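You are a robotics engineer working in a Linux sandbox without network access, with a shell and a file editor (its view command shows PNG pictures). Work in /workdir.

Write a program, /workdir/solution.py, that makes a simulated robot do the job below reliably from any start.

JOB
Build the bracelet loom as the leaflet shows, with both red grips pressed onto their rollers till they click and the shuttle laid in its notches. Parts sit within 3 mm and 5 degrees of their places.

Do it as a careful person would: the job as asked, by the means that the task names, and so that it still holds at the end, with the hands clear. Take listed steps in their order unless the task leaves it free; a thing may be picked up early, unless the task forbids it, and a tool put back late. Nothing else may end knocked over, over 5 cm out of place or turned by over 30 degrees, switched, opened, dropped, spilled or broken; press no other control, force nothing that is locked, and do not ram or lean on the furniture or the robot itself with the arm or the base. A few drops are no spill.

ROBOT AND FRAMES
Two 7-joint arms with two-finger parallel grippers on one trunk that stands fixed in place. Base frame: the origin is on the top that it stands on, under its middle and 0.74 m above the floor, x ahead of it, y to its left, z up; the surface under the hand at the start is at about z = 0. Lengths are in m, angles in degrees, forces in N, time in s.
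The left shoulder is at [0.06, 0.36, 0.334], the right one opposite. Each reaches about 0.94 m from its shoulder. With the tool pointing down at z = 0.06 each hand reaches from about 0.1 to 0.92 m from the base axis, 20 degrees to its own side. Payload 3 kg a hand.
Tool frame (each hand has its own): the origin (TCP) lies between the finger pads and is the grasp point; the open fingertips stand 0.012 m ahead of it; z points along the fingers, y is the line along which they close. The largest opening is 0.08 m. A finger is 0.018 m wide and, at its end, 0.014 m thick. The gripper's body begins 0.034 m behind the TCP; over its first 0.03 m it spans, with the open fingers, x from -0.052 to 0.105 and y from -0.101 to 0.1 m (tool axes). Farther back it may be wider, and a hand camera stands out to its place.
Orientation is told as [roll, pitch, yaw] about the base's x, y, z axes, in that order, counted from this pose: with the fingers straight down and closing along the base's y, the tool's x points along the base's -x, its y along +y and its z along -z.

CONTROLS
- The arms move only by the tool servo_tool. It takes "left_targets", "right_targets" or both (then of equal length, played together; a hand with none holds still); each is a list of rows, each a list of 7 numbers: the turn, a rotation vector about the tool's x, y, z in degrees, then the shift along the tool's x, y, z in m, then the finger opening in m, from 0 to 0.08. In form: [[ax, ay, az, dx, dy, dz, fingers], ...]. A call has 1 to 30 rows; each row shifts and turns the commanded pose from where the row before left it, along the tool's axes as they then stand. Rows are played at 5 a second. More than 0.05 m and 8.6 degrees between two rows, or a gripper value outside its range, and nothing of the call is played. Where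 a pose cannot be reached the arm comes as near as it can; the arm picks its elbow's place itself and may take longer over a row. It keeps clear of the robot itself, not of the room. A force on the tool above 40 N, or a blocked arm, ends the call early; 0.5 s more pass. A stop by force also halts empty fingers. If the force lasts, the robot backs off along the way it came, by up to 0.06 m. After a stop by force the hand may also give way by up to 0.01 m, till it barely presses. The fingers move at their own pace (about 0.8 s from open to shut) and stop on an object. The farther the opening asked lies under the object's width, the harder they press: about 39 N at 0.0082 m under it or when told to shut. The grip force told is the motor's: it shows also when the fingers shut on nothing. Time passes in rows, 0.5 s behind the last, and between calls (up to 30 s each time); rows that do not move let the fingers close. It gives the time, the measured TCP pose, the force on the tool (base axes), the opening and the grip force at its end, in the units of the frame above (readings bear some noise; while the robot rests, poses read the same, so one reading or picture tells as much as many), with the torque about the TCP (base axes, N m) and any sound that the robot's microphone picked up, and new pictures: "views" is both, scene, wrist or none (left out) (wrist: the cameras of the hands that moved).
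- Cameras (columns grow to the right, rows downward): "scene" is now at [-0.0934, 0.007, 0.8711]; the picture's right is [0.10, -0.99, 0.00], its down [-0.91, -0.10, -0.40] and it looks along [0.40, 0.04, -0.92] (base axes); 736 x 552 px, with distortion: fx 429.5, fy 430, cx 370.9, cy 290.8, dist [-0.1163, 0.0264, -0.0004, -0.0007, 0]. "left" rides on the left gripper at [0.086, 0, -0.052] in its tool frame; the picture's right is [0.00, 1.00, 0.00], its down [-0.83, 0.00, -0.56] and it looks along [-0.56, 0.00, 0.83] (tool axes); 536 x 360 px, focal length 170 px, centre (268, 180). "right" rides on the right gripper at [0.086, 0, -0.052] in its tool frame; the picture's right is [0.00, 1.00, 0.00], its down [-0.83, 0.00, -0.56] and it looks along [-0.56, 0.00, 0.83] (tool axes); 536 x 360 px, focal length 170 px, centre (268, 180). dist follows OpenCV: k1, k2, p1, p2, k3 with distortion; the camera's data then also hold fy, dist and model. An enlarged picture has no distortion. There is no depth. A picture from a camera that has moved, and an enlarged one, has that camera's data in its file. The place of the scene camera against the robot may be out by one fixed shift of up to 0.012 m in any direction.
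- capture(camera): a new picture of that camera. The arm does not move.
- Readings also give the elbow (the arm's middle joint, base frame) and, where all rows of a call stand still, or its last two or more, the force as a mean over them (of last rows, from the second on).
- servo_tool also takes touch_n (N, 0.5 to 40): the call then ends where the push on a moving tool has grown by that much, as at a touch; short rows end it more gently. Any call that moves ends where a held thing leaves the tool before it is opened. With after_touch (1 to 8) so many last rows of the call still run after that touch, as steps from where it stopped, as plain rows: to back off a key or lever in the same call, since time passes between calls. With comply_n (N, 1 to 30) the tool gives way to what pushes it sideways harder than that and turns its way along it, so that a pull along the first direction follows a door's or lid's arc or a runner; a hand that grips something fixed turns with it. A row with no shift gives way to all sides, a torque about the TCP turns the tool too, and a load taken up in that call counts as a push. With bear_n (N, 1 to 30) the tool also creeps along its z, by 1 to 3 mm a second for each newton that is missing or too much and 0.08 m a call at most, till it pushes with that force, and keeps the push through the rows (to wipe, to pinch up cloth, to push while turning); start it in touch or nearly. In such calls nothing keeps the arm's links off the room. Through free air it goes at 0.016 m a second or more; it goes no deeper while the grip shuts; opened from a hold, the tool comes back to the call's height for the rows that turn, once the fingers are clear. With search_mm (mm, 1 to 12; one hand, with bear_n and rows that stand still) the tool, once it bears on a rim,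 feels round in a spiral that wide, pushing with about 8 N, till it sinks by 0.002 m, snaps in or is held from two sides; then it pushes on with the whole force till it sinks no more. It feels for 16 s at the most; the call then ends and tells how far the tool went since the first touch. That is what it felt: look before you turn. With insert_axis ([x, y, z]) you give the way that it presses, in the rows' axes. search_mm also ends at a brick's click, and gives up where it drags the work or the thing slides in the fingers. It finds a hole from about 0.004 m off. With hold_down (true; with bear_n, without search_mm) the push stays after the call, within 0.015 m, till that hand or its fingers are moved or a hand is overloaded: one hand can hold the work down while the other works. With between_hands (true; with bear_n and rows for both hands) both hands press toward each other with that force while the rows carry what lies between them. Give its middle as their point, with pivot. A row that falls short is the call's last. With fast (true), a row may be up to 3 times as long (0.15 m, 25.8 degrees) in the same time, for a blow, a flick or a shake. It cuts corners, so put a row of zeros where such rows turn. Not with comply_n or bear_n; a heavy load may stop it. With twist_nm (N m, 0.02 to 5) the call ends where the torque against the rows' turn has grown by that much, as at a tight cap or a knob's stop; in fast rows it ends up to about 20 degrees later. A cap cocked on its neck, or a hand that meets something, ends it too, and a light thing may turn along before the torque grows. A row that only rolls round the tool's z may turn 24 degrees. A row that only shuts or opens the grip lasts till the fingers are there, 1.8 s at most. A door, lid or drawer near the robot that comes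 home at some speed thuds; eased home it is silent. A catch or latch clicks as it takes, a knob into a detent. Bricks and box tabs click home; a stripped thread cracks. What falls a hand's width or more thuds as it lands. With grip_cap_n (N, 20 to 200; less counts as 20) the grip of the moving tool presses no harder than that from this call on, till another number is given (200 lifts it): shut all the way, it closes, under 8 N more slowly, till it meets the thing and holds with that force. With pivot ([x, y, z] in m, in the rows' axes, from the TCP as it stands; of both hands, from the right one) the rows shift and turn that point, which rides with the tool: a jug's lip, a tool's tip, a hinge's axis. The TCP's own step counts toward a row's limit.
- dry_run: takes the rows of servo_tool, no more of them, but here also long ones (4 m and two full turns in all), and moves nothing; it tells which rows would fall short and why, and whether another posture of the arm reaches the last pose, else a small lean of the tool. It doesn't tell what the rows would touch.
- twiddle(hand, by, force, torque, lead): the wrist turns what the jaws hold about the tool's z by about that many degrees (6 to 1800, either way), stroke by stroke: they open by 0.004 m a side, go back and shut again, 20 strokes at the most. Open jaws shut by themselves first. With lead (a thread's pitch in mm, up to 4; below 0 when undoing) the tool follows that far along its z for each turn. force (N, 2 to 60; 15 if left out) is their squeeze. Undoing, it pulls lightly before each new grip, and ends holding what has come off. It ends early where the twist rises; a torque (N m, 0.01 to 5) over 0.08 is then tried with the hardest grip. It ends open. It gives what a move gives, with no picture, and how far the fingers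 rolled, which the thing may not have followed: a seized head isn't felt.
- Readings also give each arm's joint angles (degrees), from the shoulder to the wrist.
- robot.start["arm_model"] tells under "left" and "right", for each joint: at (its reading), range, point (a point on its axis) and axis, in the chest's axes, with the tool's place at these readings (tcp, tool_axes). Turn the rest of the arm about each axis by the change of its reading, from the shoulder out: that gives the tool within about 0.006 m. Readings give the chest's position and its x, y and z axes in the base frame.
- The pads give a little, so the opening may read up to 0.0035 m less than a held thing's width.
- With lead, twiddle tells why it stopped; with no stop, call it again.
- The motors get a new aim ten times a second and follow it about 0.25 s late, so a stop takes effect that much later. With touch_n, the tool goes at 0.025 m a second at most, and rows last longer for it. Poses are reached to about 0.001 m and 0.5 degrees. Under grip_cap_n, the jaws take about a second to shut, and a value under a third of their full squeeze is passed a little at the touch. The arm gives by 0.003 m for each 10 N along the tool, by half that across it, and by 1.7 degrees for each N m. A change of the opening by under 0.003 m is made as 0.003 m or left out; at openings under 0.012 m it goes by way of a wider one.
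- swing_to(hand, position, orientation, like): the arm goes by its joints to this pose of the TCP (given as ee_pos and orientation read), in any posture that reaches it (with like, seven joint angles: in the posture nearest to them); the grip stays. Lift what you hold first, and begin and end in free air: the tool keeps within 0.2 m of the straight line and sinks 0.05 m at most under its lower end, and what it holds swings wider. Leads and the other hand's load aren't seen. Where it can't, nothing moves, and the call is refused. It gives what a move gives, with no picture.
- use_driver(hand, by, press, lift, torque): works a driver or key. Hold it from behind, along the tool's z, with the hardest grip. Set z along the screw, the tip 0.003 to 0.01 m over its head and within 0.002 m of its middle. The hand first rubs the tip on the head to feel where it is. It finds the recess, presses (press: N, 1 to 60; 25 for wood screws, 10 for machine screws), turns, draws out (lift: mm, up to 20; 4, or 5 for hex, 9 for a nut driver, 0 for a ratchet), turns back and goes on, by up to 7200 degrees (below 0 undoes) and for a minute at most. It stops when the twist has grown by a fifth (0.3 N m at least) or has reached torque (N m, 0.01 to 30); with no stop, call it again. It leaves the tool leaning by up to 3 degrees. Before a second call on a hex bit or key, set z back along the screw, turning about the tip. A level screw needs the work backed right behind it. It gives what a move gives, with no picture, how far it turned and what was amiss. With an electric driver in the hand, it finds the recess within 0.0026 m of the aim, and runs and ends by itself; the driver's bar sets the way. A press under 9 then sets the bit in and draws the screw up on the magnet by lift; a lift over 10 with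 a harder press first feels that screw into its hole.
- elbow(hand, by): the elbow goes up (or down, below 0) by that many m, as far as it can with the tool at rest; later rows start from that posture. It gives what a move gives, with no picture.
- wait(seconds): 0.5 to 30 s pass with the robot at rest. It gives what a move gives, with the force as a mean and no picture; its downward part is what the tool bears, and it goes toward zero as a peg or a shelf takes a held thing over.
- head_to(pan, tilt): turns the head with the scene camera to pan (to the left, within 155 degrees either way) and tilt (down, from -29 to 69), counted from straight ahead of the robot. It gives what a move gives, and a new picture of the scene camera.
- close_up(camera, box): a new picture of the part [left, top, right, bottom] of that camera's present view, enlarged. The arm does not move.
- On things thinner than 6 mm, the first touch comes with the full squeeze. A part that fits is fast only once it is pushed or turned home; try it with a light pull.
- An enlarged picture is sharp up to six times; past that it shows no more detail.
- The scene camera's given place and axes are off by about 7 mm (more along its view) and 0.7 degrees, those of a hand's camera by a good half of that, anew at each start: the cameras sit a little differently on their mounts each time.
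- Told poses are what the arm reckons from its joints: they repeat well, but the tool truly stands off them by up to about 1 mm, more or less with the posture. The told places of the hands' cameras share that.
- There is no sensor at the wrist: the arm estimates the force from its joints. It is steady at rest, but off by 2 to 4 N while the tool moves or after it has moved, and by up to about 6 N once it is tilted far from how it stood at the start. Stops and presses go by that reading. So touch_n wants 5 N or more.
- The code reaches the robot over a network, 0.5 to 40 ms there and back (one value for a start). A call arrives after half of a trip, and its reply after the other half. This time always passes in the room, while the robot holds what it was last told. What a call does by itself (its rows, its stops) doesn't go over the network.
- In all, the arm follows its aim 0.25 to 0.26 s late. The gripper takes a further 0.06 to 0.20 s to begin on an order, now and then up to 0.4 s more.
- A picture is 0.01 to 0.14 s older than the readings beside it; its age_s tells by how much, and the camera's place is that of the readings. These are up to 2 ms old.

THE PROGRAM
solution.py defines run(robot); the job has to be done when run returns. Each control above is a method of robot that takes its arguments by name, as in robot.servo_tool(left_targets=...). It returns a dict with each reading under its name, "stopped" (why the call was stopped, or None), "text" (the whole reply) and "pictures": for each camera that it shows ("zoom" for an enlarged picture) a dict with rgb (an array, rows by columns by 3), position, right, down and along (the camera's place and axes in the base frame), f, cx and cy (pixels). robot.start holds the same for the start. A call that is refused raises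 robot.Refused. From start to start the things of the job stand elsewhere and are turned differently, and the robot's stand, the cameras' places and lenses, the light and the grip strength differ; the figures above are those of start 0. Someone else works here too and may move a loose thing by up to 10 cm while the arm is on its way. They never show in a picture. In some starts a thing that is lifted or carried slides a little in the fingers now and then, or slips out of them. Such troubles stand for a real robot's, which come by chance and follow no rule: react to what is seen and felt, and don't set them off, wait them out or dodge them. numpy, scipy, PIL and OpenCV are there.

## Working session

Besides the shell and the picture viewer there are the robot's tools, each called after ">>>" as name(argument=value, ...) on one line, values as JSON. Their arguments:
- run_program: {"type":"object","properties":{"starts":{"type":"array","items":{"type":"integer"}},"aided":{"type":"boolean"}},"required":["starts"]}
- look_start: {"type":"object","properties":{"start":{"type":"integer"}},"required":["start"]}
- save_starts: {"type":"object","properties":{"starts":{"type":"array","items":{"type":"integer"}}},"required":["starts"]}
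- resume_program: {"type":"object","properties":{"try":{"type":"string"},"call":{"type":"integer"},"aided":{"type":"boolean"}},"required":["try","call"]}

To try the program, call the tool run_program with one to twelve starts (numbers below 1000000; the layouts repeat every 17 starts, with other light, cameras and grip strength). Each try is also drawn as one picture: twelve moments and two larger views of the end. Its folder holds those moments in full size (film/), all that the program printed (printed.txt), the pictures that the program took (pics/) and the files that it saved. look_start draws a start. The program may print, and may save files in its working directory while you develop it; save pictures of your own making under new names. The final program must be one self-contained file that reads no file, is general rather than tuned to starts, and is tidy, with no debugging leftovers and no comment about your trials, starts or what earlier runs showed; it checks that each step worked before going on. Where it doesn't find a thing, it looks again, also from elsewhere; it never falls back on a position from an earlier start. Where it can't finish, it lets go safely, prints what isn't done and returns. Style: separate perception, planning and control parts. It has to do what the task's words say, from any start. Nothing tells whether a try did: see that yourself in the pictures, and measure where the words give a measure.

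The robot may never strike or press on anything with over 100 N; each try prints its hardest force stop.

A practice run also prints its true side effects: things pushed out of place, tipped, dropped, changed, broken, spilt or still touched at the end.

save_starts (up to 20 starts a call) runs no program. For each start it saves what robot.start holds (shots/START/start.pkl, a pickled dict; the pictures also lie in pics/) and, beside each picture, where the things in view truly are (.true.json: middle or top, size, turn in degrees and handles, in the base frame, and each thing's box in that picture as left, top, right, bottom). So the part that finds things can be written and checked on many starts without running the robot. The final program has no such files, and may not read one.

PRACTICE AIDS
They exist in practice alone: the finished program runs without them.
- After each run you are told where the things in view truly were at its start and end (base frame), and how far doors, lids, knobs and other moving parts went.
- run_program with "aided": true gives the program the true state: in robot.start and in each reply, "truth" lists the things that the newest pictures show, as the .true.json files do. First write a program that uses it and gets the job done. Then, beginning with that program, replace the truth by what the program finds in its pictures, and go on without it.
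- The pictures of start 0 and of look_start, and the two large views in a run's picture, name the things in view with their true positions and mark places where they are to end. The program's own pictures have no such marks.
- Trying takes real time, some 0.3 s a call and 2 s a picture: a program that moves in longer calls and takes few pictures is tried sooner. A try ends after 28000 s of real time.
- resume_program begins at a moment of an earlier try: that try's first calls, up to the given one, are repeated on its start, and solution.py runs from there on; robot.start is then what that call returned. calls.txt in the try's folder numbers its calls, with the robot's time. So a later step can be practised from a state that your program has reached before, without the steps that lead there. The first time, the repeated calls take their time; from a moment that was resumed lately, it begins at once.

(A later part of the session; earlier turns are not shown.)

```bash
cd /workdir; cat dev/p0*.py dev/p1_*.py dev/p1b*.py
```

```text
"""Builds the bracelet loom with two arms.

The file has six parts: geometry, the models of the kit and the robot, perception, planning,
control, and the job itself. Lengths are in metres, angles in degrees unless a name says
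otherwise, and poses are 4 x 4 matrices.
"""
import functools
import itertools
from dataclasses import dataclass, field, replace

import cv2
import numpy as np
from scipy.ndimage import gaussian_filter1d
from scipy.sparse.csgraph import dijkstra
from scipy.spatial import ConvexHull
from scipy.spatial.distance import cdist
from scipy.spatial.transform import Rotation

# ======================================================================================
# Geometry
# ======================================================================================

MM = 0.001
UP = np.array([0.0, 0.0, 1.0])


def shift(x=0.0, y=0.0, z=0.0):
    pose = np.eye(4)
    pose[:3, 3] = x, y, z
    return pose


def turn(axis, degrees):
    i, j = {"x": (1, 2), "y": (2, 0), "z": (0, 1)}[axis]
    cos, sin = np.cos(np.radians(degrees)), np.sin(np.radians(degrees))
    pose = np.eye(4)
    pose[i, i], pose[i, j], pose[j, i], pose[j, j] = cos, -sin, sin, cos
    return pose


def make_pose(rotation, position):
    pose = np.eye(4)
    pose[:3, :3], pose[:3, 3] = rotation, position
    return pose


def inverse(pose):
    return make_pose(pose[:3, :3].T, -pose[:3, :3].T @ pose[:3, 3])


def apply(pose, points):
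    return np.asarray(points) @ pose[:3, :3].T + pose[:3, 3]


def moved(pose, offset):
    """The pose shifted by an offset that is given in the outer frame."""
    return make_pose(pose[:3, :3], pose[:3, 3] + offset)


def from_twist(twist):
    return make_pose(Rotation.from_rotvec(twist[3:]).as_matrix(), twist[:3])


def to_twist(pose):
    """Shift and rotation vector (radians) of a pose."""
    return np.r_[pose[:3, 3], Rotation.from_matrix(pose[:3, :3]).as_rotvec()]


def separation(a, b):
    """Distance and angle between two poses."""
    twist = to_twist(inverse(a) @ b)
    return np.linalg.norm(twist[:3]), np.degrees(np.linalg.norm(twist[3:]))


def between(a, b, share):
    return a @ from_twist(to_twist(inverse(a) @ b) * share)


def unit(vectors):
    return vectors / np.maximum(np.linalg.norm(vectors, axis=-1, keepdims=True), 1e-12)


def dot(a, b):
    return np.sum(a * b, axis=-1)


def heading(vector):
    return np.degrees(np.arctan2(vector[1], vector[0]))


def box(xs, ys, zs):
    """Corners of a box whose spans are given in millimetres."""
    return np.array(list(itertools.product(xs, ys, zs))) * MM


def plate(outline, thickness):
    """Corners of a convex outline in x and z, extruded along y; in millimetres."""
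    return np.array([(x, y, z) for x, z in outline for y in (-thickness / 2, thickness / 2)]) * MM


def lathe(rings, corners, phase=0.0):
    """Corners of a convex solid round the x axis from (x, radius) rings; in millimetres."""
    angles = (np.arange(corners) + phase) * 2 * np.pi / corners
    return np.array([(x, r * np.cos(a), r * np.sin(a)) for x, r in rings for a in angles]) * MM


class Shape:
    """A solid made of convex pieces, each a pair of corners and colour name."""

    SPACING = 1.5 * MM

    def __init__(self, pieces, bevel=0.0):
        self.pieces = [corners for corners, _ in pieces]
        self.colours = [colour for _, colour in pieces]
        self.bevel = bevel
        self.corners = np.vstack(self.pieces)
        self.low, self.high = self.corners.min(axis=0), self.corners.max(axis=0)
        self.middle = (self.low + self.high) / 2
        self.radius = np.linalg.norm(self.corners, axis=1).max()
        self.planes = [self._planes_of(corners) for corners in self.pieces]
        self._sample_edges()

    @staticmethod
    def _planes_of(corners):
        planes = ConvexHull(corners).equations
        return planes[np.unique(planes.round(5) + 0.0, axis=0, return_index=True)[1]]

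    def _sample_edges(self):
        """Points along the outer edges, with the direction and the two face normals at each."""
        rows = []
        for index, (corners, planes) in enumerate(zip(self.pieces, self.planes)):
            on_face = np.abs(corners @ planes[:, :3].T + planes[:, 3]) < 1e-7
            for i, j in itertools.combinations(range(len(planes)), 2):
                ends = corners[on_face[:, i] & on_face[:, j]]
                if len(ends) < 2:
                    continue
                along = unit(np.cross(planes[i, :3], planes[j, :3]))
                start, length = ends[np.argmin(ends @ along)], np.ptp(ends @ along)
                count = max(1, round(length / self.SPACING))
                for k in range(count):
                    point = start + along * length * (k + 0.5) / count
                    rows.append([*point, *along, *planes[i, :3], *planes[j, :3], index])
        rows = np.array(rows)
        point, along, first, second = (rows[:, k:k + 3] for k in (0, 3, 6, 9))
        outer = np.ones(len(rows), bool)
        for normal, onward in ((first, np.cross(along, first)), (second, np.cross(second, along))):
            outer &= self.distance(point + 0.2 * MM * onward - 0.005 * MM * normal) > 0
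        self.edge_points, self.edge_directions = point[outer], along[outer]
        self.edge_normals = first[outer], second[outer]
        self.edge_colours = np.array(self.colours)[rows[outer, 12].astype(int)]
        probes = np.vstack([self.corners, self.edge_points])
        self.probes = probes[np.unique((probes / (4 * MM)).round(), axis=0, return_index=True)[1]]

    def distance(self, points):
        """A lower bound of the distance from each point to the solid; negative inside."""
        return np.min([(points @ p[:, :3].T + p[:, 3]).max(axis=-1) for p in self.planes], axis=0)

    def hides(self, eye, points):
        """Tells for each point whether the solid lies between it and the eye."""
        rays = points - eye
        hidden = np.zeros(len(points), bool)
        near = np.flatnonzero(np.linalg.norm(np.cross(unit(rays), eye), axis=1) < self.radius)
        for planes in self.planes if len(near) else ():
            slope = rays[near] @ planes[:, :3].T
            slope[np.abs(slope) < 1e-12] = 1e-12
            crossing = -(planes[:, :3] @ eye + planes[:, 3] + 0.05 * MM) / slope
            enters = np.where(slope < 0, crossing, 0).max(axis=1).clip(min=0)
            leaves = np.where(slope > 0, crossing, 1).min(axis=1).clip(max=1)
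            hidden[near] |= enters < leaves
        return hidden


# ======================================================================================
# Models: the kit, the loom that the leaflet shows, and the robot
# ======================================================================================

BASE_TOP = 22
SIDE_Y = 45
SIDE_TOP = 56
TENON_X, TENON_DEPTH = 80, 12
AXLE_RADIUS, AXLE_TIP, AXLE_TAIL = 5, 68, -53
# The cuts in a side's upper edge, in millimetres: middle, width and height of the floor.
ROLLER_CUTS = ((-105, 11, 30), (105, 11, 30))
COMB_CUTS = ((-65, 7, 44), (65, 7, 44))
HEDDLE_CUT = (-18, 9, 38)
SHUTTLE_CUT = (25, 25.5, 49)


def base_shape():
    inner, outer, half = SIDE_Y - 6.1, SIDE_Y + 6.1, 15.1
    heights = (9, BASE_TOP)
    pieces = [box((-140, 140), (-66, 66), (0, 9))]
    pieces += [box((-140, 140), ys, heights) for ys in ((-66, -outer), (-inner, inner), (outer, 66))]
    pieces += [box(xs, ys, heights) for ys in ((-outer, -inner), (inner, outer)) for xs in (
        (-140, -TENON_X - half), (half - TENON_X, TENON_X - half), (TENON_X + half, 140))]
    return Shape([(piece, "brown") for piece in pieces], bevel=0.5 * MM)


def side_shape():
    cuts = sorted([*ROLLER_CUTS, *COMB_CUTS, HEDDLE_CUT, SHUTTLE_CUT])
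    walls = [-130, *(x + sign * width / 2 for x, width, _ in cuts for sign in (-1, 1)), 130]
    pieces = [box((-130, 130), (-6, 6), (0, 30))]
    pieces += [box((x - width / 2, x + width / 2), (-6, 6), (30, floor))
               for x, width, floor in cuts if floor > 30]
    for left, right in zip(walls[::2], walls[1::2]):
        a, b = (4 if abs(wall) == 130 else 1.3 for wall in (left, right))
        pieces.append(plate([(left, 30), (right, 30), (left, SIDE_TOP - a), (left + a, SIDE_TOP),
                             (right - b, SIDE_TOP), (right, SIDE_TOP - b)], 12))
    for x in (-TENON_X, TENON_X):
        pieces.append(plate([(x + sign * half, z) for sign in (-1, 1)
                             for half, z in ((15, 0), (15, -9), (13.5, -TENON_DEPTH))], 12))
    return Shape([(piece, "wood") for piece in pieces], bevel=0.5 * MM)


def roller_shape():
    drum = lathe([(-38, 12), (-36, 14), (36, 14), (38, 12)], 8, phase=0.5)
    long_end = lathe([(38, AXLE_RADIUS), (AXLE_TIP - 2, AXLE_RADIUS), (AXLE_TIP, 3.6)], 16)
    short_end = lathe([(AXLE_TAIL, AXLE_RADIUS), (-38, AXLE_RADIUS)], 16)
    return Shape([(drum, "wood"), (long_end, "steel"), (short_end, "steel")])


def grip_shape():
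    """The bore opens toward +x; the origin lies in the middle of the ribbed ring."""
    core = lathe([(-14, 12), (-11, 15), (7, 15)], 24)
    rib = np.vstack([box((-7, 7), (-3.4, 3.4), (14.5,)), box((-7, 7), (-0.8, 0.8), (16.7,))])
    ribs = [apply(turn("x", angle), rib) for angle in range(0, 360, 30)]
    bore_rim = lathe([(7, AXLE_RADIUS), (7.1, AXLE_RADIUS)], 16)
    return Shape([(piece, "red") for piece in [core, *ribs]] + [(bore_rim, "any")])


def comb_shape():
    pieces = [box((-62, 62), (-3, 3), (8, 28)), box((-35, 35), (-3, 3), (28, 32)),
              plate([(s * x, z) for s in (-1, 1) for x, z in ((38.4, 8), (38.4, 1.5), (37, 0))], 6)]
    hook = ((51.6, 8), (51.6, 3), (54.5, 0), (58.5, 0), (62, 3.5), (62, 8))
    pieces += [plate([(sign * x, z) for x, z in hook], 6) for sign in (-1, 1)]
    return Shape([(piece, "teal") for piece in pieces], bevel=0.3 * MM)


def heddle_shape():
    pieces = [box((-37, 37), (-4, 4), (0, 72)), box((-60, -37), (-4, 4), (30, 52)),
              box((37, 60), (-4, 4), (30, 52))]
    return Shape([(piece, "white") for piece in pieces], bevel=0.5 * MM)


def shuttle_shape():
    prong = ((31, 0), (65, 0), (75, 7), (75, 12), (31, 12))
    pieces = [(np.array([(sx * x, sy * y, z) for x, y in prong for z in (-2.5, 2.5)]) * MM, "wood")
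              for sx in (-1, 1) for sy in (-1, 1)]
    yarn = lathe([(-31, 12.5), (31, 12.5)], 16) * (1, 1, 8.6 / 12.5)
    return Shape(pieces + [(yarn, "pink")])


def leaflet_shape():
    """A leaning board with a white margin; the origin is the middle of its foot."""
    margin = [box((-210, 210), (0, 2), zs) for zs in ((0, 8), (289, 297))]
    margin += [box(xs, (0, 2), (8, 289)) for xs in ((-210, -202), (202, 210))]
    pieces = [(piece, "white") for piece in margin] + [(box((-202, 202), (0, 2), (8, 289)), "any")]
    return Shape([(apply(turn("x", -27), piece), colour) for piece, colour in pieces])


@dataclass
class Pinch:
    """A way to hold a part: the tool's pose on it, the width there and how much it is disliked."""
    pose: np.ndarray
    width: float
    cost: float


def pinches(xs, zs, width, roll=0, y=0):
    """Pinches on a grid in millimetres; the first x and the first z are the best."""
    return [Pinch(shift(x * MM, y * MM, z * MM) @ turn("x", roll), width * MM,
                  abs(x) / 25 + abs(z - zs[0]) / 8) for x in xs for z in zs]


def edge_pinches(xs, z, width, thickness):
    """Pinches from edge to edge, for a plate that lies on either face."""
    return [pinch for sign in (-1, 1)
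            for pinch in pinches(xs, (z,), width, roll=90, y=sign * (15 - thickness / 2))]


@dataclass(eq=False)
class Kind:
    """A kind of part, with the turns that leave it alike, its ways to lie and to be held."""
    name: str
    shape: Shape
    colour: str
    twins: list
    lies: list
    pinches: list = field(default_factory=list)
    rest: Shape = None


def turns(axis, count):
    return [turn(axis, 360 * k / count) for k in range(count)]


def lying(height, axis="x", degrees=0):
    return shift(z=height * MM) @ turn(axis, degrees)


LEAFLET = Kind("leaflet", leaflet_shape(), "white", turns("z", 1), [lying(0)])
BASE = Kind("base", base_shape(), "brown", turns("z", 2), [lying(0)])
SIDE = Kind("side", side_shape(), "wood", turns("z", 1),
            [lying(18), lying(6, "x", 90), lying(6, "x", -90)],
            pinches((0, -42, 49), (36, 46), 12) + edge_pinches((0, -42, 49), 28, 56, 12),
            rest=Shape([(box((-107, 107), (-23, 23), (-18, -12)), "any"),
                        (box((-107, 107), (-13, 13), (-12, 10)), "any")]))
ROLLER = Kind("roller", roller_shape(), "wood", turns("x", 8), [lying(13)],
              pinches((0, -14, 14, -27, 27), (2.5,), 26))
GRIP = Kind("grip", grip_shape(), "red", turns("x", 12),
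            [lying(7, "y", 90), lying(14, "y", -90), lying(16.4)],
            pinches((-10, -3, 3), (0,), 33))
COMB = Kind("comb", comb_shape(), "teal", turns("z", 2), [lying(6), lying(3, "x", 90)],
            pinches((0, -24, 24), (28, 33, 37), 6) + edge_pinches((0, -24, 24), 16, 32, 6),
            rest=Shape([(box((-35, 35), (-25, 25), (-6, 0)), "any"),
                        (box((-35, 35), (-9, 9), (0, 12)), "any")]))
HEDDLE = Kind("heddle", heddle_shape(), "white", turns("z", 2), [lying(6), lying(4, "x", 90)],
              pinches((0, -24, 24), (66,), 8) + edge_pinches((-50, 50), 41, 22, 8), rest=COMB.rest)
SHUTTLE = Kind("shuttle", shuttle_shape(), "pink",
               [a @ b for a in turns("z", 2) for b in turns("x", 2)], [lying(8.6)],
               pinches((0, -20, 20, -45, 45, -62, 62), (7, 10), 25))
KIT = ((SHUTTLE, 1), (SIDE, 2), (ROLLER, 2), (GRIP, 2), (COMB, 2), (HEDDLE, 1))
# In which of its lies a part is put down, and how far it is still tilted when the fingers open.
SET_DOWNS = {kind: ((0, 0),) for kind, _ in KIT} | {GRIP: ((2, 15), (2, -15), (0, 0), (1, 0))}
UNSURVEYED = Shape([(box((0, 700), (-800, 800), (0, 80)), "any")])


@dataclass(eq=False)
class Seat:
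    """A part's place in the loom's frame, and the stroke over which it slides in."""
    name: str
    kind: Kind
    pose: np.ndarray
    depth: float
    direction: tuple = (0, 0, -1)

    def way_in(self, loom):
        return loom[:3, :3] @ self.direction

    def entry(self, loom):
        """The level shift from the seat to where the part is brought down."""
        return tuple(-(self.depth + 0.012) * self.way_in(loom) * (1, 1, 0))


def across(cut, height):
    """A pose across the loom, over a cut's floor; x points to the loom's front, which is -y."""
    x, _, floor = cut
    return shift(x * MM, 0, (BASE_TOP + floor + height) * MM) @ turn("z", -90)


ENDS = ("left", "right")
GRIP_ON_ROLLER = shift(x=60.5 * MM) @ turn("z", 180)
# The outer face of a grip that waits for its click and the far tip of its axle, in its seat's frame.
SQUEEZED_ENDS = np.array([(-15, 0, 0), (60.5 - AXLE_TAIL, 0, 0)]) * MM
SEATS = [
    *(Seat(f"{name} side", SIDE, shift(0, y * MM, BASE_TOP * MM), TENON_DEPTH * MM)
      for name, y in (("back", SIDE_Y), ("front", -SIDE_Y))),
    *(Seat(f"{end} roller", ROLLER, across(cut, AXLE_RADIUS), 34 * MM)
      for end, cut in zip(ENDS, ROLLER_CUTS)),
    *(Seat(f"{end} grip", GRIP, across(cut, AXLE_RADIUS) @ GRIP_ON_ROLLER, 15 * MM, (0, 1, 0))
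      for end, cut in zip(ENDS, ROLLER_CUTS)),
    *(Seat(f"{end} comb", COMB, across(cut, -8), 20 * MM) for end, cut in zip(ENDS, COMB_CUTS)),
    Seat("heddle", HEDDLE, across(HEDDLE_CUT, -30), 48 * MM),
    Seat("shuttle", SHUTTLE, across(SHUTTLE_CUT, 2.5), 7 * MM)]


HANDS = ("left", "right")
OTHER = {"left": "right", "right": "left"}
FINGERS_DOWN = turn("y", 180)
WIDEST = 0.08
SHOULDERS = {"left": np.array([0.06, 0.36, 0.334]), "right": np.array([0.06, -0.36, 0.334])}
JOINT_SIGNS = {"left": np.array([-1, 1, -1, 1, -1, 1, -1]), "right": np.ones(7)}
JOINT_LOW = np.array([-164, -99, -164, 6, -164, -10, -209])
JOINT_HIGH = np.array([164, 99, 164, 174, 164, 179, 119])
UPPER_ARM = np.array([0.0825, 0, 0.316])
FOREARM = np.array([-0.0825, 0, 0.384])
WRIST = np.array([-0.088, 0, 0.207])
HAND_CAMERA = shift(0.086, 0, -0.052) @ turn("y", -34.3) @ turn("z", 90)

FINGER = Shape([(piece, "any") for piece in (
    box((-9, 9), (0, 14), (-8, 12)),
    np.vstack([box((-9, 9), (7, 15), (-8,)), box((-10.5, 10.5), (13, 26), (-24,))]),
    box((-10.5, 10.5), (12, 26), (-38, -24)))])
PALM = Shape([(piece, "any") for piece in (
    np.vstack([box((-17, 17), (-96, 96), (-37.5,)), box((-22, 22), (-103, 103), (-44, -85)),
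               box((-32, 32), (-30, 30), (-55, -100))]),
    box((-52, -28), (-18, 18), (-82, -44)))])
CAMERA_BODY = Shape([(apply(HAND_CAMERA, box((-15, 15), (-13, 13), (-25, 1))), "any"),
                     (plate([(30, -100), (30, -88), (90, -62), (90, -76)], 12), "any")])
TRUNK = Shape([(box((-100, 20), (-55, 55), (0, 70)), "any"),
               (box((-120, 65), (-30, 30), (70, 125)), "any"),
               (box((-100, 10), (-25, 25), (125, 900)), "any")])
# Balls that fill the arm's links: the joint that carries one, its place there and its radius.
ARM_BALLS = (
    (-1, (-0.04, 0, -0.28), 0.11), (-1, (0, 0, -0.2), 0.07), (-1, (0, 0, -0.14), 0.07),
    (-1, (0, 0, -0.07), 0.08), (1, (0, 0.065, 0), 0.07), (1, (0, -0.065, 0), 0.07),
    (1, (0, 0, 0.08), 0.08), (1, (0, 0, 0.16), 0.065), (2, (0.02, 0, 0.24), 0.07),
    (3, (0, 0.05, 0), 0.065), (3, (0, -0.05, 0), 0.065), (3, (-0.07, 0, 0.08), 0.065),
    (4, (0, 0, -0.22), 0.06), (4, (0, 0, -0.14), 0.065), (4, (0, 0, -0.07), 0.065),
    (4, (0, 0.06, 0), 0.06), (4, (0, -0.06, 0), 0.06), (5, (0, 0, 0), 0.055),
    (5, (-0.088, 0, -0.04), 0.055), (5, (-0.088, 0, 0.02), 0.05), (5, (-0.088, 0, 0.07), 0.05),
    (6, (0, 0.065, -0.115), 0.035), (6, (0, -0.065, -0.115), 0.035))
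BALL_RADII = np.array([radius for _, _, radius in ARM_BALLS])
STAND_BALLS, ELBOW_BALLS, WRIST_BALLS = slice(0, 8), slice(8, None), slice(15, None)


def joint_frames(hand, joints):
    """The frame behind each joint; the last one is the tool's."""
    angles = JOINT_SIGNS[hand] * joints
    links = (SHOULDERS[hand], (0, 0, 0), (0, 0, 0), UPPER_ARM, FOREARM, (0, 0, 0), WRIST)
    frames, pose = [], np.eye(4)
    for link, axis, angle in zip(links, "zyzyzyz", angles):
        pose = pose @ shift(*link) @ turn(axis, angle)
        frames.append(pose)
    return frames


def arm_balls(hand, frames):
    carriers = frames + [shift(*SHOULDERS[hand])]
    return np.array([apply(carriers[joint], place) for joint, place, _ in ARM_BALLS])


def finger_solids(tool, opening):
    return [(FINGER, tool @ turn("z", side) @ shift(y=opening / 2)) for side in (0, 180)]


def postures(hand, tool):
    """Joint angles that put the tool at a pose, for each value of the last joint on a grid."""
    def about(axis, radians):
        return Rotation.from_rotvec(np.outer(radians, np.eye(3)[axis])).as_matrix()

    signs = JOINT_SIGNS[hand]
    q7 = np.radians(np.tile(np.arange(JOINT_LOW[6], JOINT_HIGH[6], 2.0), 2)) * signs[6]
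    wrist_axes = tool[:3, :3] @ about(2, -q7)
    shoulder = (SHOULDERS[hand] - tool[:3, 3]) @ wrist_axes + WRIST
    upper, fore = np.linalg.norm(UPPER_ARM), np.linalg.norm(FOREARM)
    bend = (dot(shoulder, shoulder) - upper ** 2 - fore ** 2) / (2 * upper * fore)
    q4 = np.arccos(bend.clip(-1, 1)) + np.arcsin(UPPER_ARM[0] / upper) - np.arcsin(FOREARM[0] / fore)
    from_forearm = -about(1, -q4) @ UPPER_ARM - FOREARM
    sin5 = -shoulder[:, 1] / from_forearm[:, 0]
    q5 = np.arcsin(sin5.clip(-1, 1))
    q5[len(q5) // 2:] = np.pi - q5[len(q5) // 2:]
    q6 = (np.arctan2(from_forearm[:, 0] * np.cos(q5), from_forearm[:, 2])
          - np.arctan2(shoulder[:, 0], shoulder[:, 2]))
    axes = wrist_axes @ about(1, -q6) @ about(2, -q5) @ about(1, -q4)
    found = []
    for side in (1, -1):
        q1 = np.arctan2(side * axes[:, 1, 2], side * axes[:, 0, 2])
        q2 = side * np.arccos(axes[:, 2, 2].clip(-1, 1))
        q3 = np.arctan2(side * axes[:, 2, 1], -side * axes[:, 2, 0])
        joints = np.degrees(np.stack([q1, q2, q3, q4, q5, q6, q7], axis=1)) * signs
        joints = (joints - JOINT_LOW) % 360 + JOINT_LOW
        found.append(joints[(abs(bend) < 1) & (abs(sin5) < 1) & (joints < JOINT_HIGH).all(axis=1)])
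    return np.vstack(found)


@dataclass
class RobotState:
    """Joint angles, tool pose and finger opening of each hand."""
    joints: dict
    tools: dict
    openings: dict
```

```bash
cd /workdir; cat dev/p2_*.py dev/p2b*.py
```

```text
# ======================================================================================
# Perception
# ======================================================================================

# A colour is a stroke in the plane of log(red/green) and log(blue/green), counted from the
# table's colour: its two ends and its width.
COLOURS = {
    "wood": ((0.29, -0.35), (0.47, -0.70), 0.10),
    "brown": ((0.36, -0.20), (0.62, -0.55), 0.10),
    "red": ((0.62, -0.12), (1.25, -0.26), 0.15),
    "pink": ((0.55, 0.06), (0.75, 0.17), 0.14),
    "teal": ((-0.32, -0.03), (-0.85, -0.04), 0.18),
    "white": ((0.14, -0.16), (0.24, -0.29), 0.09),
    "steel": ((0.0, 0.0), (0.2, -0.15), 0.15),
    "any": ((0.0, 0.0), (0.1, 0.0), 10.0),
}
# How far a pose may be off before a fit: along its own x, y, z in mm, then round them in degrees.
ON_TABLE = (10, 10, 0.5, 0.05, 0.05, 5)
IN_HAND = (6, 0.5, 6, 0.2, 5, 0.4)
FREE = (10, 10, 10, 5, 5, 5)
HAND_MOUNT, SCENE_MOUNT = (5, 5, 5, 0.6, 0.6, 0.6), (6, 6, 8, 0.5, 0.5, 0.5)
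ARM_PLAY = (0.5, 0.5, 0.5, 0.04, 0.04, 0.04)
# How far from its expected place an edge is looked for, round by round.
COARSE = (20 * MM, 12 * MM, 7 * MM)
FINE = (5 * MM, 2.5 * MM, 1.2 * MM, 0.8 * MM)


def ramp(value, start, end):
    """Runs from 0 at start to 1 at end."""
    return np.clip((value - start) / (end - start), 0, 1)


def chroma(rgb):
    logs = np.log(rgb.astype(np.float32) + 4)
    return logs[..., ::2] - logs[..., 1:2]


def table_chroma(rgb):
    """The table is the bluest large thing in view, which gives a camera's colour cast."""
    values = chroma(cv2.GaussianBlur(rgb, (0, 0), 2)).reshape(-1, 2)
    blueness = values[:, 1] - values[:, 0]
    low, high = np.percentile(blueness, (82, 97))
    return np.median(values[(blueness >= low) & (blueness <= high)], axis=0)


class Frame:
    """A pose relative to a parent, which is another frame, a hand's name or None."""

    def __init__(self, local, parent=None):
        self.local, self.parent = local, parent

    def expected(self):
        """The local pose that a fit keeps near to."""
        return self.local

    def pose(self, tools=None):
        if self.parent is None:
            return self.local
        outer = tools[self.parent] if self.parent in HANDS else self.parent.pose(tools)
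        return outer @ self.local

    def chain(self):
        return [self] + (self.parent.chain() if isinstance(self.parent, Frame) else [])


class Correction(Frame):
    """How a camera truly sits against its told pose."""

    def __init__(self):
        super().__init__(np.eye(4))

    def expected(self):
        return np.eye(4)


class Body(Frame):
    """A frame that carries a shape."""

    def __init__(self, shape, local=None, parent=None):
        super().__init__(local, parent)
        self.shape = shape


def told_pose(picture, camera, state):
    """Where the robot reckons a camera to be."""
    if camera in HANDS:
        return state.tools[camera] @ HAND_CAMERA
    axes = np.array([picture["right"], picture["down"], picture["along"]]).T
    return make_pose(Rotation.from_matrix(axes).as_matrix(), picture["position"])


def window_round(picture, points):
    """The part of a camera's picture that holds points, which are given in the camera's frame."""
    flat = points[:, :2] / np.maximum(points[:, 2:], 0.01)
    if picture.get("dist") is not None:
        square = dot(flat, flat)[:, None].clip(max=2)
        flat = flat * (1 + picture["dist"][0] * square + picture["dist"][1] * square ** 2)
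    size = np.array(picture["rgb"].shape[1::-1])
    pixels = (flat * picture["f"] + (picture["cx"], picture["cy"])).clip(0, size)
    half = size * np.clip((np.ptp(pixels, axis=0) / size).max(), 1 / 6, 1) / 2
    middle = ((pixels.min(axis=0) + pixels.max(axis=0)) / 2).clip(half, size - half)
    return np.r_[middle - half, middle + half].round().astype(int).tolist()


def padded(shape, pose, margin):
    """Corners of a box that holds a posed shape with a margin to spare."""
    return apply(pose, box(*zip(shape.low - margin, shape.high + margin)) / MM)


class View:
    """A picture without distortion, with its camera and the robot's state at that moment."""

    def __init__(self, picture, camera, mount, cast, state):
        rgb = picture["rgb"]
        self.focal = picture["f"]
        self.centre = np.array([picture["cx"], picture["cy"]]) - 0.5
        if picture.get("dist") is not None:
            pinhole = np.diag([self.focal, self.focal, 1.0])
            pinhole[:2, 2] = self.centre
            lens = pinhole.copy()
            lens[1, 1] = picture["fy"]
            rgb = cv2.undistort(rgb, lens, np.asarray(picture["dist"], float), None, pinhole)
        self.image = cv2.GaussianBlur(rgb.astype(np.float32), (0, 0), 0.8)
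        self.size = np.array(rgb.shape[1::-1])
        self.told = told_pose(picture, camera, state)
        self.mount, self.play, self.state = mount, Correction(), state
        self._chroma, self._likeness = chroma(self.image) - cast, {}
        self.covered = self._robot_mask()

    def pose(self):
        return self.told @ self.play.local @ self.mount.local

    def project(self, points):
        seen = apply(inverse(self.pose()), points)
        return seen[..., :2] / np.maximum(seen[..., 2:], 1e-3) * self.focal + self.centre

    def scale(self, place):
        """Pixels to the metre at a place."""
        return self.focal / np.linalg.norm(place - self.pose()[:3, 3])

    def on_plane(self, pixels, height):
        """Where the rays through pixels meet a level plane."""
        camera, flat = self.pose(), (np.asarray(pixels) - self.centre) / self.focal
        rays = np.concatenate([flat, np.ones_like(flat[..., :1])], axis=-1) @ camera[:3, :3].T
        return camera[:3, 3] + rays * (height - camera[2, 3]) / np.minimum(rays[..., 2:], -1e-6)

    def likeness(self, colour):
        """How much each pixel looks like a colour, from 0 to 1."""
        if colour not in self._likeness:
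            start, end, width = (np.float32(value) for value in COLOURS[colour])
            stroke, offset = end - start, self._chroma - start
            share = np.clip(offset @ stroke / (stroke @ stroke), 0, 1)
            miss = np.linalg.norm(offset - share[..., None] * stroke, axis=-1)
            self._likeness[colour] = ramp(miss, width, width / 2).astype(np.float32)
        return self._likeness[colour]

    def outline(self, corners):
        return cv2.convexHull(self.project(corners).clip(-1e4, 1e4).astype(np.float32))[:, 0]

    def _robot_mask(self):
        """Pixels that show the robot rather than the table."""
        mask = np.zeros(self.size[::-1], np.uint8)
        to_camera = inverse(self.pose())
        for hand in HANDS:
            balls = arm_balls(hand, joint_frames(hand, self.state.joints[hand]))
            for ball, radius in zip(apply(to_camera, balls)[1:], BALL_RADII[1:]):
                if ball[2] > 1.5 * radius:
                    corners = apply(self.pose(), ball + radius * ROUND)
                    cv2.fillConvexPoly(mask, self.outline(corners).round().astype(np.int32), 1)
        return mask

    def gripper_solids(self):
        tools, openings = self.state.tools, self.state.openings
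        return [solid for hand in HANDS
                for solid in [(PALM, tools[hand]), *finger_solids(tools[hand], openings[hand])]]


ROUND = unit(box((-1, 0, 1), (-1, 0, 1), (-1, 0, 1)))


class Edges:
    """The edges of a body that a view should show, and the evidence for them in the picture."""

    STEP = 0.75

    def __init__(self, view, body, others):
        self.view, self.body = view, body
        shape, pose = body.shape, body.pose(view.state.tools)
        eye = view.pose()[:3, 3]
        sight = unit(apply(inverse(pose), eye) - shape.edge_points)
        first, second = shape.edge_normals
        facing = np.stack([dot(first, sight), dot(second, sight)])
        # A flat face that is seen at a grazing angle mirrors the room and has no colour of its own.
        rim = (facing - np.where(dot(first, second) < 0.3, 0.1, 0)).prod(axis=0) < 0
        crease = (facing.min(axis=0) > 0.15) & (dot(first, second) < 0.3)
        across = np.cross(shape.edge_directions, sight)
        chosen = (rim | crease) & (np.linalg.norm(across, axis=1) > 0.25)
        across = unit(across * np.sign(dot(across, first + second))[:, None])
        inset = (first + second) / (1 + dot(first, second))[:, None]
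        points = shape.edge_points + rim[:, None] * shape.bevel * (across - inset)

        world = apply(pose, shape.edge_points)
        pixels = view.project(world)
        chosen &= ((pixels > 4) & (pixels < view.size - 5)).all(axis=1)
        index = np.flatnonzero(chosen)
        index = index[view.covered[tuple(pixels[index].round().astype(int).T[::-1])] == 0]
        solids = [(other.shape, other.pose(view.state.tools)) for other in others if other is not body]
        for solid, place in [(shape, pose), *solids, *view.gripper_solids()]:
            local = inverse(place)
            index = index[~solid.hides(apply(local, eye), apply(local, world[index]))]
        self.points, self.across, self.rim = points[index], across[index], rim[index]
        self.directions, self.colours = shape.edge_directions[index], shape.edge_colours[index]

    def scan(self, reach):
        """Scores, along the normal of each edge point, how much the picture looks like that edge."""
        view, pose = self.view, self.body.pose(self.view.state.tools)
        self.world = apply(pose, self.points)
        self.seen = apply(inverse(view.pose()), self.world)
        self.scale = view.focal / np.maximum(self.seen[:, 2], 0.01)
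        self.pixels = view.project(self.world)
        along = unit(view.project(apply(pose, self.points + MM * self.directions)) - self.pixels)
        outward = view.project(apply(pose, self.points + MM * self.across)) - self.pixels
        self.normals = unit(outward - along * dot(outward, along)[:, None])
        self.reach = np.clip(reach * self.scale, 2, 50)
        count = int(self.reach.max() / self.STEP) + 8
        self.offsets = np.arange(-count, count + 1) * self.STEP
        grid = np.float32(self.pixels[:, None] + self.offsets[:, None] * self.normals[:, None])

        def sample(image):
            return cv2.remap(image, grid, None, cv2.INTER_LINEAR, borderMode=cv2.BORDER_REPLICATE)

        profile = sample(view.image)
        self.slope = np.linalg.norm(gaussian_filter1d(profile, 1.2, axis=1, order=1), axis=-1)
        contrast = self.slope / (gaussian_filter1d(profile.mean(axis=-1), 4, axis=1) + 40)
        likeness = np.zeros(grid.shape[:2], np.float32)
        for colour in np.unique(self.colours):
            likeness[self.colours == colour] = sample(view.likeness(colour))[self.colours == colour]
        likeness = gaussian_filter1d(likeness, 1.5, axis=1)
        inside, outside = np.roll(likeness, 5, axis=1), np.roll(likeness, -5, axis=1)
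        plausible = inside * np.where(self.rim[:, None], 1 - 0.5 * outside, 0.5 * outside)
        peaks = (self.slope >= np.roll(self.slope, 1, 1)) & (self.slope > np.roll(self.slope, -1, 1))
        peaks &= np.abs(self.offsets) <= self.reach[:, None]
        self.scores = peaks * plausible * contrast ** 2 / (contrast ** 2 + 0.025 ** 2)

    def match(self, expected):
        """Offset in pixels and score of the best edge near an expected offset, for each point."""
        nearness = np.exp(-2 * ((self.offsets - expected[:, None]) / self.reach[:, None]) ** 2)
        best = (self.scores * nearness).argmax(axis=1).clip(1, len(self.offsets) - 2)
        rows = np.arange(len(best))
        before, at, after = (self.slope[rows, best + k] for k in (-1, 0, 1))
        fine = 0.5 * (after - before) / np.maximum(2 * at - before - after, 1e-6)
        return self.offsets[best] + self.STEP * fine.clip(-1, 1), self.scores[rows, best]

    def jacobians(self):
        """How each point moves along its normal when one of the frames under it is moved."""
        view = self.view
        depth = -dot(self.normals, self.seen[:, :2] / self.seen[:, 2:])
        pull = np.c_[self.normals, depth] * self.scale[:, None]
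        camera = -np.c_[pull, np.cross(self.seen, pull)]
        found = {view.mount: camera, view.play: camera}
        for frame in self.body.chain():
            pose = frame.pose(view.state.tools)
            local = pull @ view.pose()[:3, :3].T @ pose[:3, :3]
            found[frame] = np.c_[local, np.cross(apply(inverse(pose), self.world), local)]
        return found


def visible_edges(views, bodies, others):
    edges = [Edges(view, body, others) for view in views for body in bodies]
    return [edge for edge in edges if len(edge.points) > 3]


def fit(views, bodies, spreads, others=(), reaches=FINE):
    """Adjusts frames until the edges of the bodies lie on the edges in the pictures.

    spreads tells for each frame to adjust how far it may be off; others may hide the bodies.
    """
    columns = {frame: slice(6 * k, 6 * k + 6) for k, frame in enumerate(spreads)}
    before = [inverse(frame.expected()) for frame in spreads]
    units = np.repeat([MM, np.radians(1)], 3)
    stiffness = np.concatenate([(np.array(spread) * units) ** -2.0 for spread in spreads.values()])
    for reach in reaches:
        terms = []
        for edges in visible_edges(views, bodies, others):
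            edges.scan(reach)
            jacobian = np.zeros((len(edges.points), len(stiffness)))
            for frame, block in edges.jacobians().items():
                if frame in columns:
                    jacobian[:, columns[frame]] = block
            terms.append((edges, jacobian))
        drift = np.concatenate([to_twist(back @ frame.local) for back, frame in zip(before, spreads)])
        step = np.zeros(len(stiffness))
        for tolerance in (1.0, 0.6, 0.4, 0.3):
            normal, gradient = np.diag(stiffness), -stiffness * drift
            for edges, jacobian in terms:
                expected = jacobian @ step
                offsets, scores = edges.match(expected)
                variance = 8 * (0.3 ** 2 + (0.12 * MM * edges.scale) ** 2)
                miss = (offsets - expected) / (tolerance * edges.reach)
                weighted = jacobian.T * (scores ** 2 / variance / (1 + miss ** 2) ** 2)
                normal, gradient = normal + weighted @ jacobian, gradient + weighted @ offsets
            step = np.linalg.solve(normal, gradient)
        for frame, column in columns.items():
            frame.local = frame.local @ from_twist(step[column])


def agreement(views, body, others=()):
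    """The share of a body's visible edges that the pictures bear out, from 0 to 1."""
    found = total = 0.0
    for edges in visible_edges(views, [body], others):
        edges.scan(0.8 * MM)
        weights = np.where(edges.rim, 1, 0.5)
        found += ramp(edges.scores.max(axis=1) / weights, 0.1, 0.4) @ weights
        total += weights.sum()
    return found / (total + 4)


WORK_AREA = np.array([(0.0, -0.75), (0.66, 0.7)])


def silhouette(view, shape, pose, colour=None, corner=(0, 0), size=None):
    """Mask of a shape, or of its pieces of one colour, in a window of the picture."""
    mask = np.zeros((view.size if size is None else size)[::-1], np.uint8)
    for corners, piece_colour in zip(shape.pieces, shape.colours):
        if colour in (None, piece_colour):
            outline = (view.outline(apply(pose, corners)) - corner) * 16
            cv2.fillConvexPoly(mask, outline.round().astype(np.int32), 1, shift=4)
    return mask


class ColourSearch:
    """Looks for a kind of part anywhere on the table by the patch of colour that it would show."""

    RING = 3

    def __init__(self, view, kind, known):
        self.view, self.kind = view, kind
        self.unseen = view.covered > 0
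        solids = [(body.shape, body.pose(view.state.tools)) for body in known]
        for shape, pose in solids + view.gripper_solids():
            if apply(inverse(view.pose()) @ pose, shape.corners)[:, 2].min() > 0.01:
                self.unseen |= silhouette(view, shape, pose) > 0
        self.likeness = np.where(self.unseen, np.float32(0.2), view.likeness(kind.colour))

    def _scores(self, pose, slack):
        """How well the patch fits for each shift of up to slack pixels; 1 is perfect."""
        pixels = self.view.project(apply(pose, self.kind.shape.corners))
        corner = np.floor(pixels.min(axis=0)).astype(int) - self.RING - 2
        size = np.ceil(pixels.max(axis=0)).astype(int) + self.RING + 3 - corner
        if (size > 2 * self.view.size).any():
            return np.zeros((2 * slack + 1, 2 * slack + 1), np.float32)
        patch = silhouette(self.view, self.kind.shape, pose, self.kind.colour, corner, size)
        whole = silhouette(self.view, self.kind.shape, pose, None, corner, size)
        ring = cv2.dilate(whole, None, iterations=self.RING + 1) - cv2.dilate(whole, None)
        inner = patch * cv2.blur(np.float32(patch), (3, 3)) ** 3
        kernel = np.float32(inner / max(inner.sum(), 1) - 0.7 * ring / max(ring.sum(), 1))
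        window = cv2.warpAffine(self.likeness, np.c_[np.eye(2), slack - corner].astype(float),
                                tuple((size + 2 * slack).tolist()), flags=cv2.INTER_NEAREST,
                                borderValue=0.2)
        return cv2.matchTemplate(window, kernel, cv2.TM_CCORR)

    def slide(self, pose, slack):
        """The best score near a pose, and the pose shifted there."""
        _, score, _, place = cv2.minMaxLoc(self._scores(pose, slack))
        middle = apply(pose, self.kind.shape.middle)
        there = self.view.on_plane(self.view.project(middle) + place - slack, middle[2])
        return score, moved(pose, there - middle)

    def is_gone(self, pose):
        """True if the place is in plain view and does not show the part."""
        patch = silhouette(self.view, self.kind.shape, pose, self.kind.colour) > 0
        return patch.any() and self.unseen[patch].mean() < 0.25 and self.slide(pose, 2)[0] < 0.3

    def _blobs(self):
        """Middle pixel and half size of each patch of the colour that lies in the work area."""
        _, _, stats, _ = cv2.connectedComponentsWithStats(np.uint8(self.likeness > 0.5))
        for left, top, width, height, area in stats[1:]:
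            pixel = np.array([left + width / 2, top + height / 2])
            place = self.view.on_plane(pixel, 0.02)
            scale = self.view.scale(place)
            inside = (WORK_AREA[0] < place[:2]).all() and (place[:2] < WORK_AREA[1]).all()
            if inside and area > max(12, (0.25 * self.kind.shape.radius * scale) ** 2):
                yield pixel, min(60, max(width, height) // 2 + 2)

    def best_turn(self, pixel, slack, lie, yaws=range(0, 360, 10)):
        """Score and pose of the best match near a pixel, for one way to lie."""
        centre = self.kind.shape.middle
        middle = apply(lie, centre)

        def placed(place, yaw):
            return shift(*place[:2]) @ turn("z", yaw) @ shift(*-middle[:2]) @ lie

        place = self.view.on_plane(pixel, middle[2])
        for narrower in (3, 1, 0):
            trials = [(*self.slide(placed(place, yaw), slack), yaw) for yaw in yaws]
            score, pose, yaw = max(trials, key=lambda trial: trial[0])
            place, yaws, slack = apply(pose, centre), yaw + narrower * np.arange(-2, 3), 4
        return score, pose

    def candidates(self, least=0.33):
        """Scores and poses of what may be the part, the likeliest first."""
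        found = [self.best_turn(pixel, slack, lie)
                 for pixel, slack in self._blobs() for lie in self.kind.lies]
        return sorted((hit for hit in found if hit[0] > least), key=lambda hit: -hit[0])


class Part(Body):
    """A part of the kit: loose on the table, held in a hand, or seated in the loom."""

    def __init__(self, kind, local, parent=None):
        super().__init__(kind.shape, local, parent)
        self.kind, self.seat, self.clicked = kind, None, False

    def rests(self):
        """The rest that the part is in: a plate can only stand on its edge if one holds it."""
        stands = self.kind.rest and np.allclose(self.local[2], self.kind.lies[0][2], atol=0.01)
        return [Body(self.kind.rest, self.local, self.parent)] if stands else []


def levelled(pose):
    return shift(*pose[:2, 3]) @ turn("z", heading(pose[:3, 0]))


def half_turned(shape, pose):
    """The pose turned end for end about the upright through the shape's middle."""
    middle = shift(*apply(pose, shape.middle))
    return middle @ turn("z", 180) @ inverse(middle) @ pose


def nearest_twin(kind, pose, other):
    """Of the poses in which a part looks as it does at pose, the one that is nearest to other."""
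    return min((pose @ twin for twin in kind.twins), key=lambda twin: separation(twin, other)[1])


def mismatch(kind, pose, other):
    return separation(nearest_twin(kind, pose, other), other)


class World:
    """What is known about the things on the table."""

    def __init__(self):
        self.base = None
        self.parts, self.rests, self.furniture = [], [], []
        self.holds = {hand: Frame(np.eye(4), hand) for hand in HANDS}
        self.widths = {}

    def bodies(self, *without):
        everything = [self.base, *self.parts, *self.rests, *self.furniture]
        return [body for body in everything if body and body not in without]

    def loose(self, kind=None):
        return [part for part in self.parts if part.parent is None and kind in (None, part.kind)]

    def seated(self, kind=None):
        return [part for part in self.parts if part.parent is self.base and kind in (None, part.kind)]

    def held(self, hand):
        return next((part for part in self.parts if part.parent is self.holds[hand]), None)

    def in_hand(self, hand):
        """The pose of the held part in the tool's frame."""
        return self.holds[hand].local @ self.held(hand).local

    def add(self, part):
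        self.parts.append(part)
        self.rests += part.rests()

    def forget(self, part):
        self.parts.remove(part)

    def grab(self, hand, part, in_hand, width):
        self.holds[hand].local, self.widths[hand] = np.eye(4), width
        part.parent, part.local, part.seat = self.holds[hand], in_hand, None

    def grasp(self, hand):
        return Pinch(inverse(self.in_hand(hand)), self.widths[hand], 0)

    def lay(self, part, pose):
        part.parent, part.local, part.seat = None, pose, None

    def fill(self, seat, part):
        part.parent, part.local, part.seat = self.base, seat.pose, seat

    def open_seats(self):
        return [seat for seat in SEATS if all(part.seat is not seat for part in self.parts)]

    def measure(self, views, spreads, reaches=FINE):
        """Fits frames to the views, as the first view's camera has them."""
        bodies = [body for body in self.bodies() if spreads.keys() & set(body.chain())]
        plays = {view.play: ARM_PLAY for view in views[1:]}
        fit(views, bodies, {**spreads, **plays}, self.bodies(), reaches)

    def try_lying(self, view, kind, pose, others):
        """How well a part that lies about at a pose fits a view, and its fitted pose."""
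        footing, eye = Frame(shift(*pose[:2, 3])), view.pose()[:3, 3]
        part = Part(kind, inverse(footing.local) @ pose, footing)
        others = others + part.rests()
        depth_error = 6 * np.linalg.norm(pose[:3, 3] - eye) ** 2
        fit([view], [part], {footing: (10, 10, 0.3 + depth_error, 0.05, 0.05, 5)}, others)
        sight = part.pose()[:3, 3] - eye
        place = levelled(moved(footing.local, -sight * footing.local[2, 3] / sight[2]))
        return agreement([view], part, others), place @ part.local

    def identify(self, view, kind, place, slack, others):
        """Score and pose of the best fit of a part that lies on the table near a place."""
        search, scale = ColourSearch(view, kind, others), view.scale(place)
        hits = [search.best_turn(view.project(place), int(slack * scale) + 2, lie) for lie in kind.lies]
        poses = [pose for score, pose in hits if score > max(hit[0] for hit in hits) - 0.2]
        poses += [search.slide(half_turned(kind.shape, pose), int(0.02 * scale))[1] for pose in poses
                  if mismatch(kind, pose, half_turned(kind.shape, pose))[1] > 1]
        return max((self.try_lying(view, kind, pose, others) for pose in poses), key=lambda t: t[0])
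```

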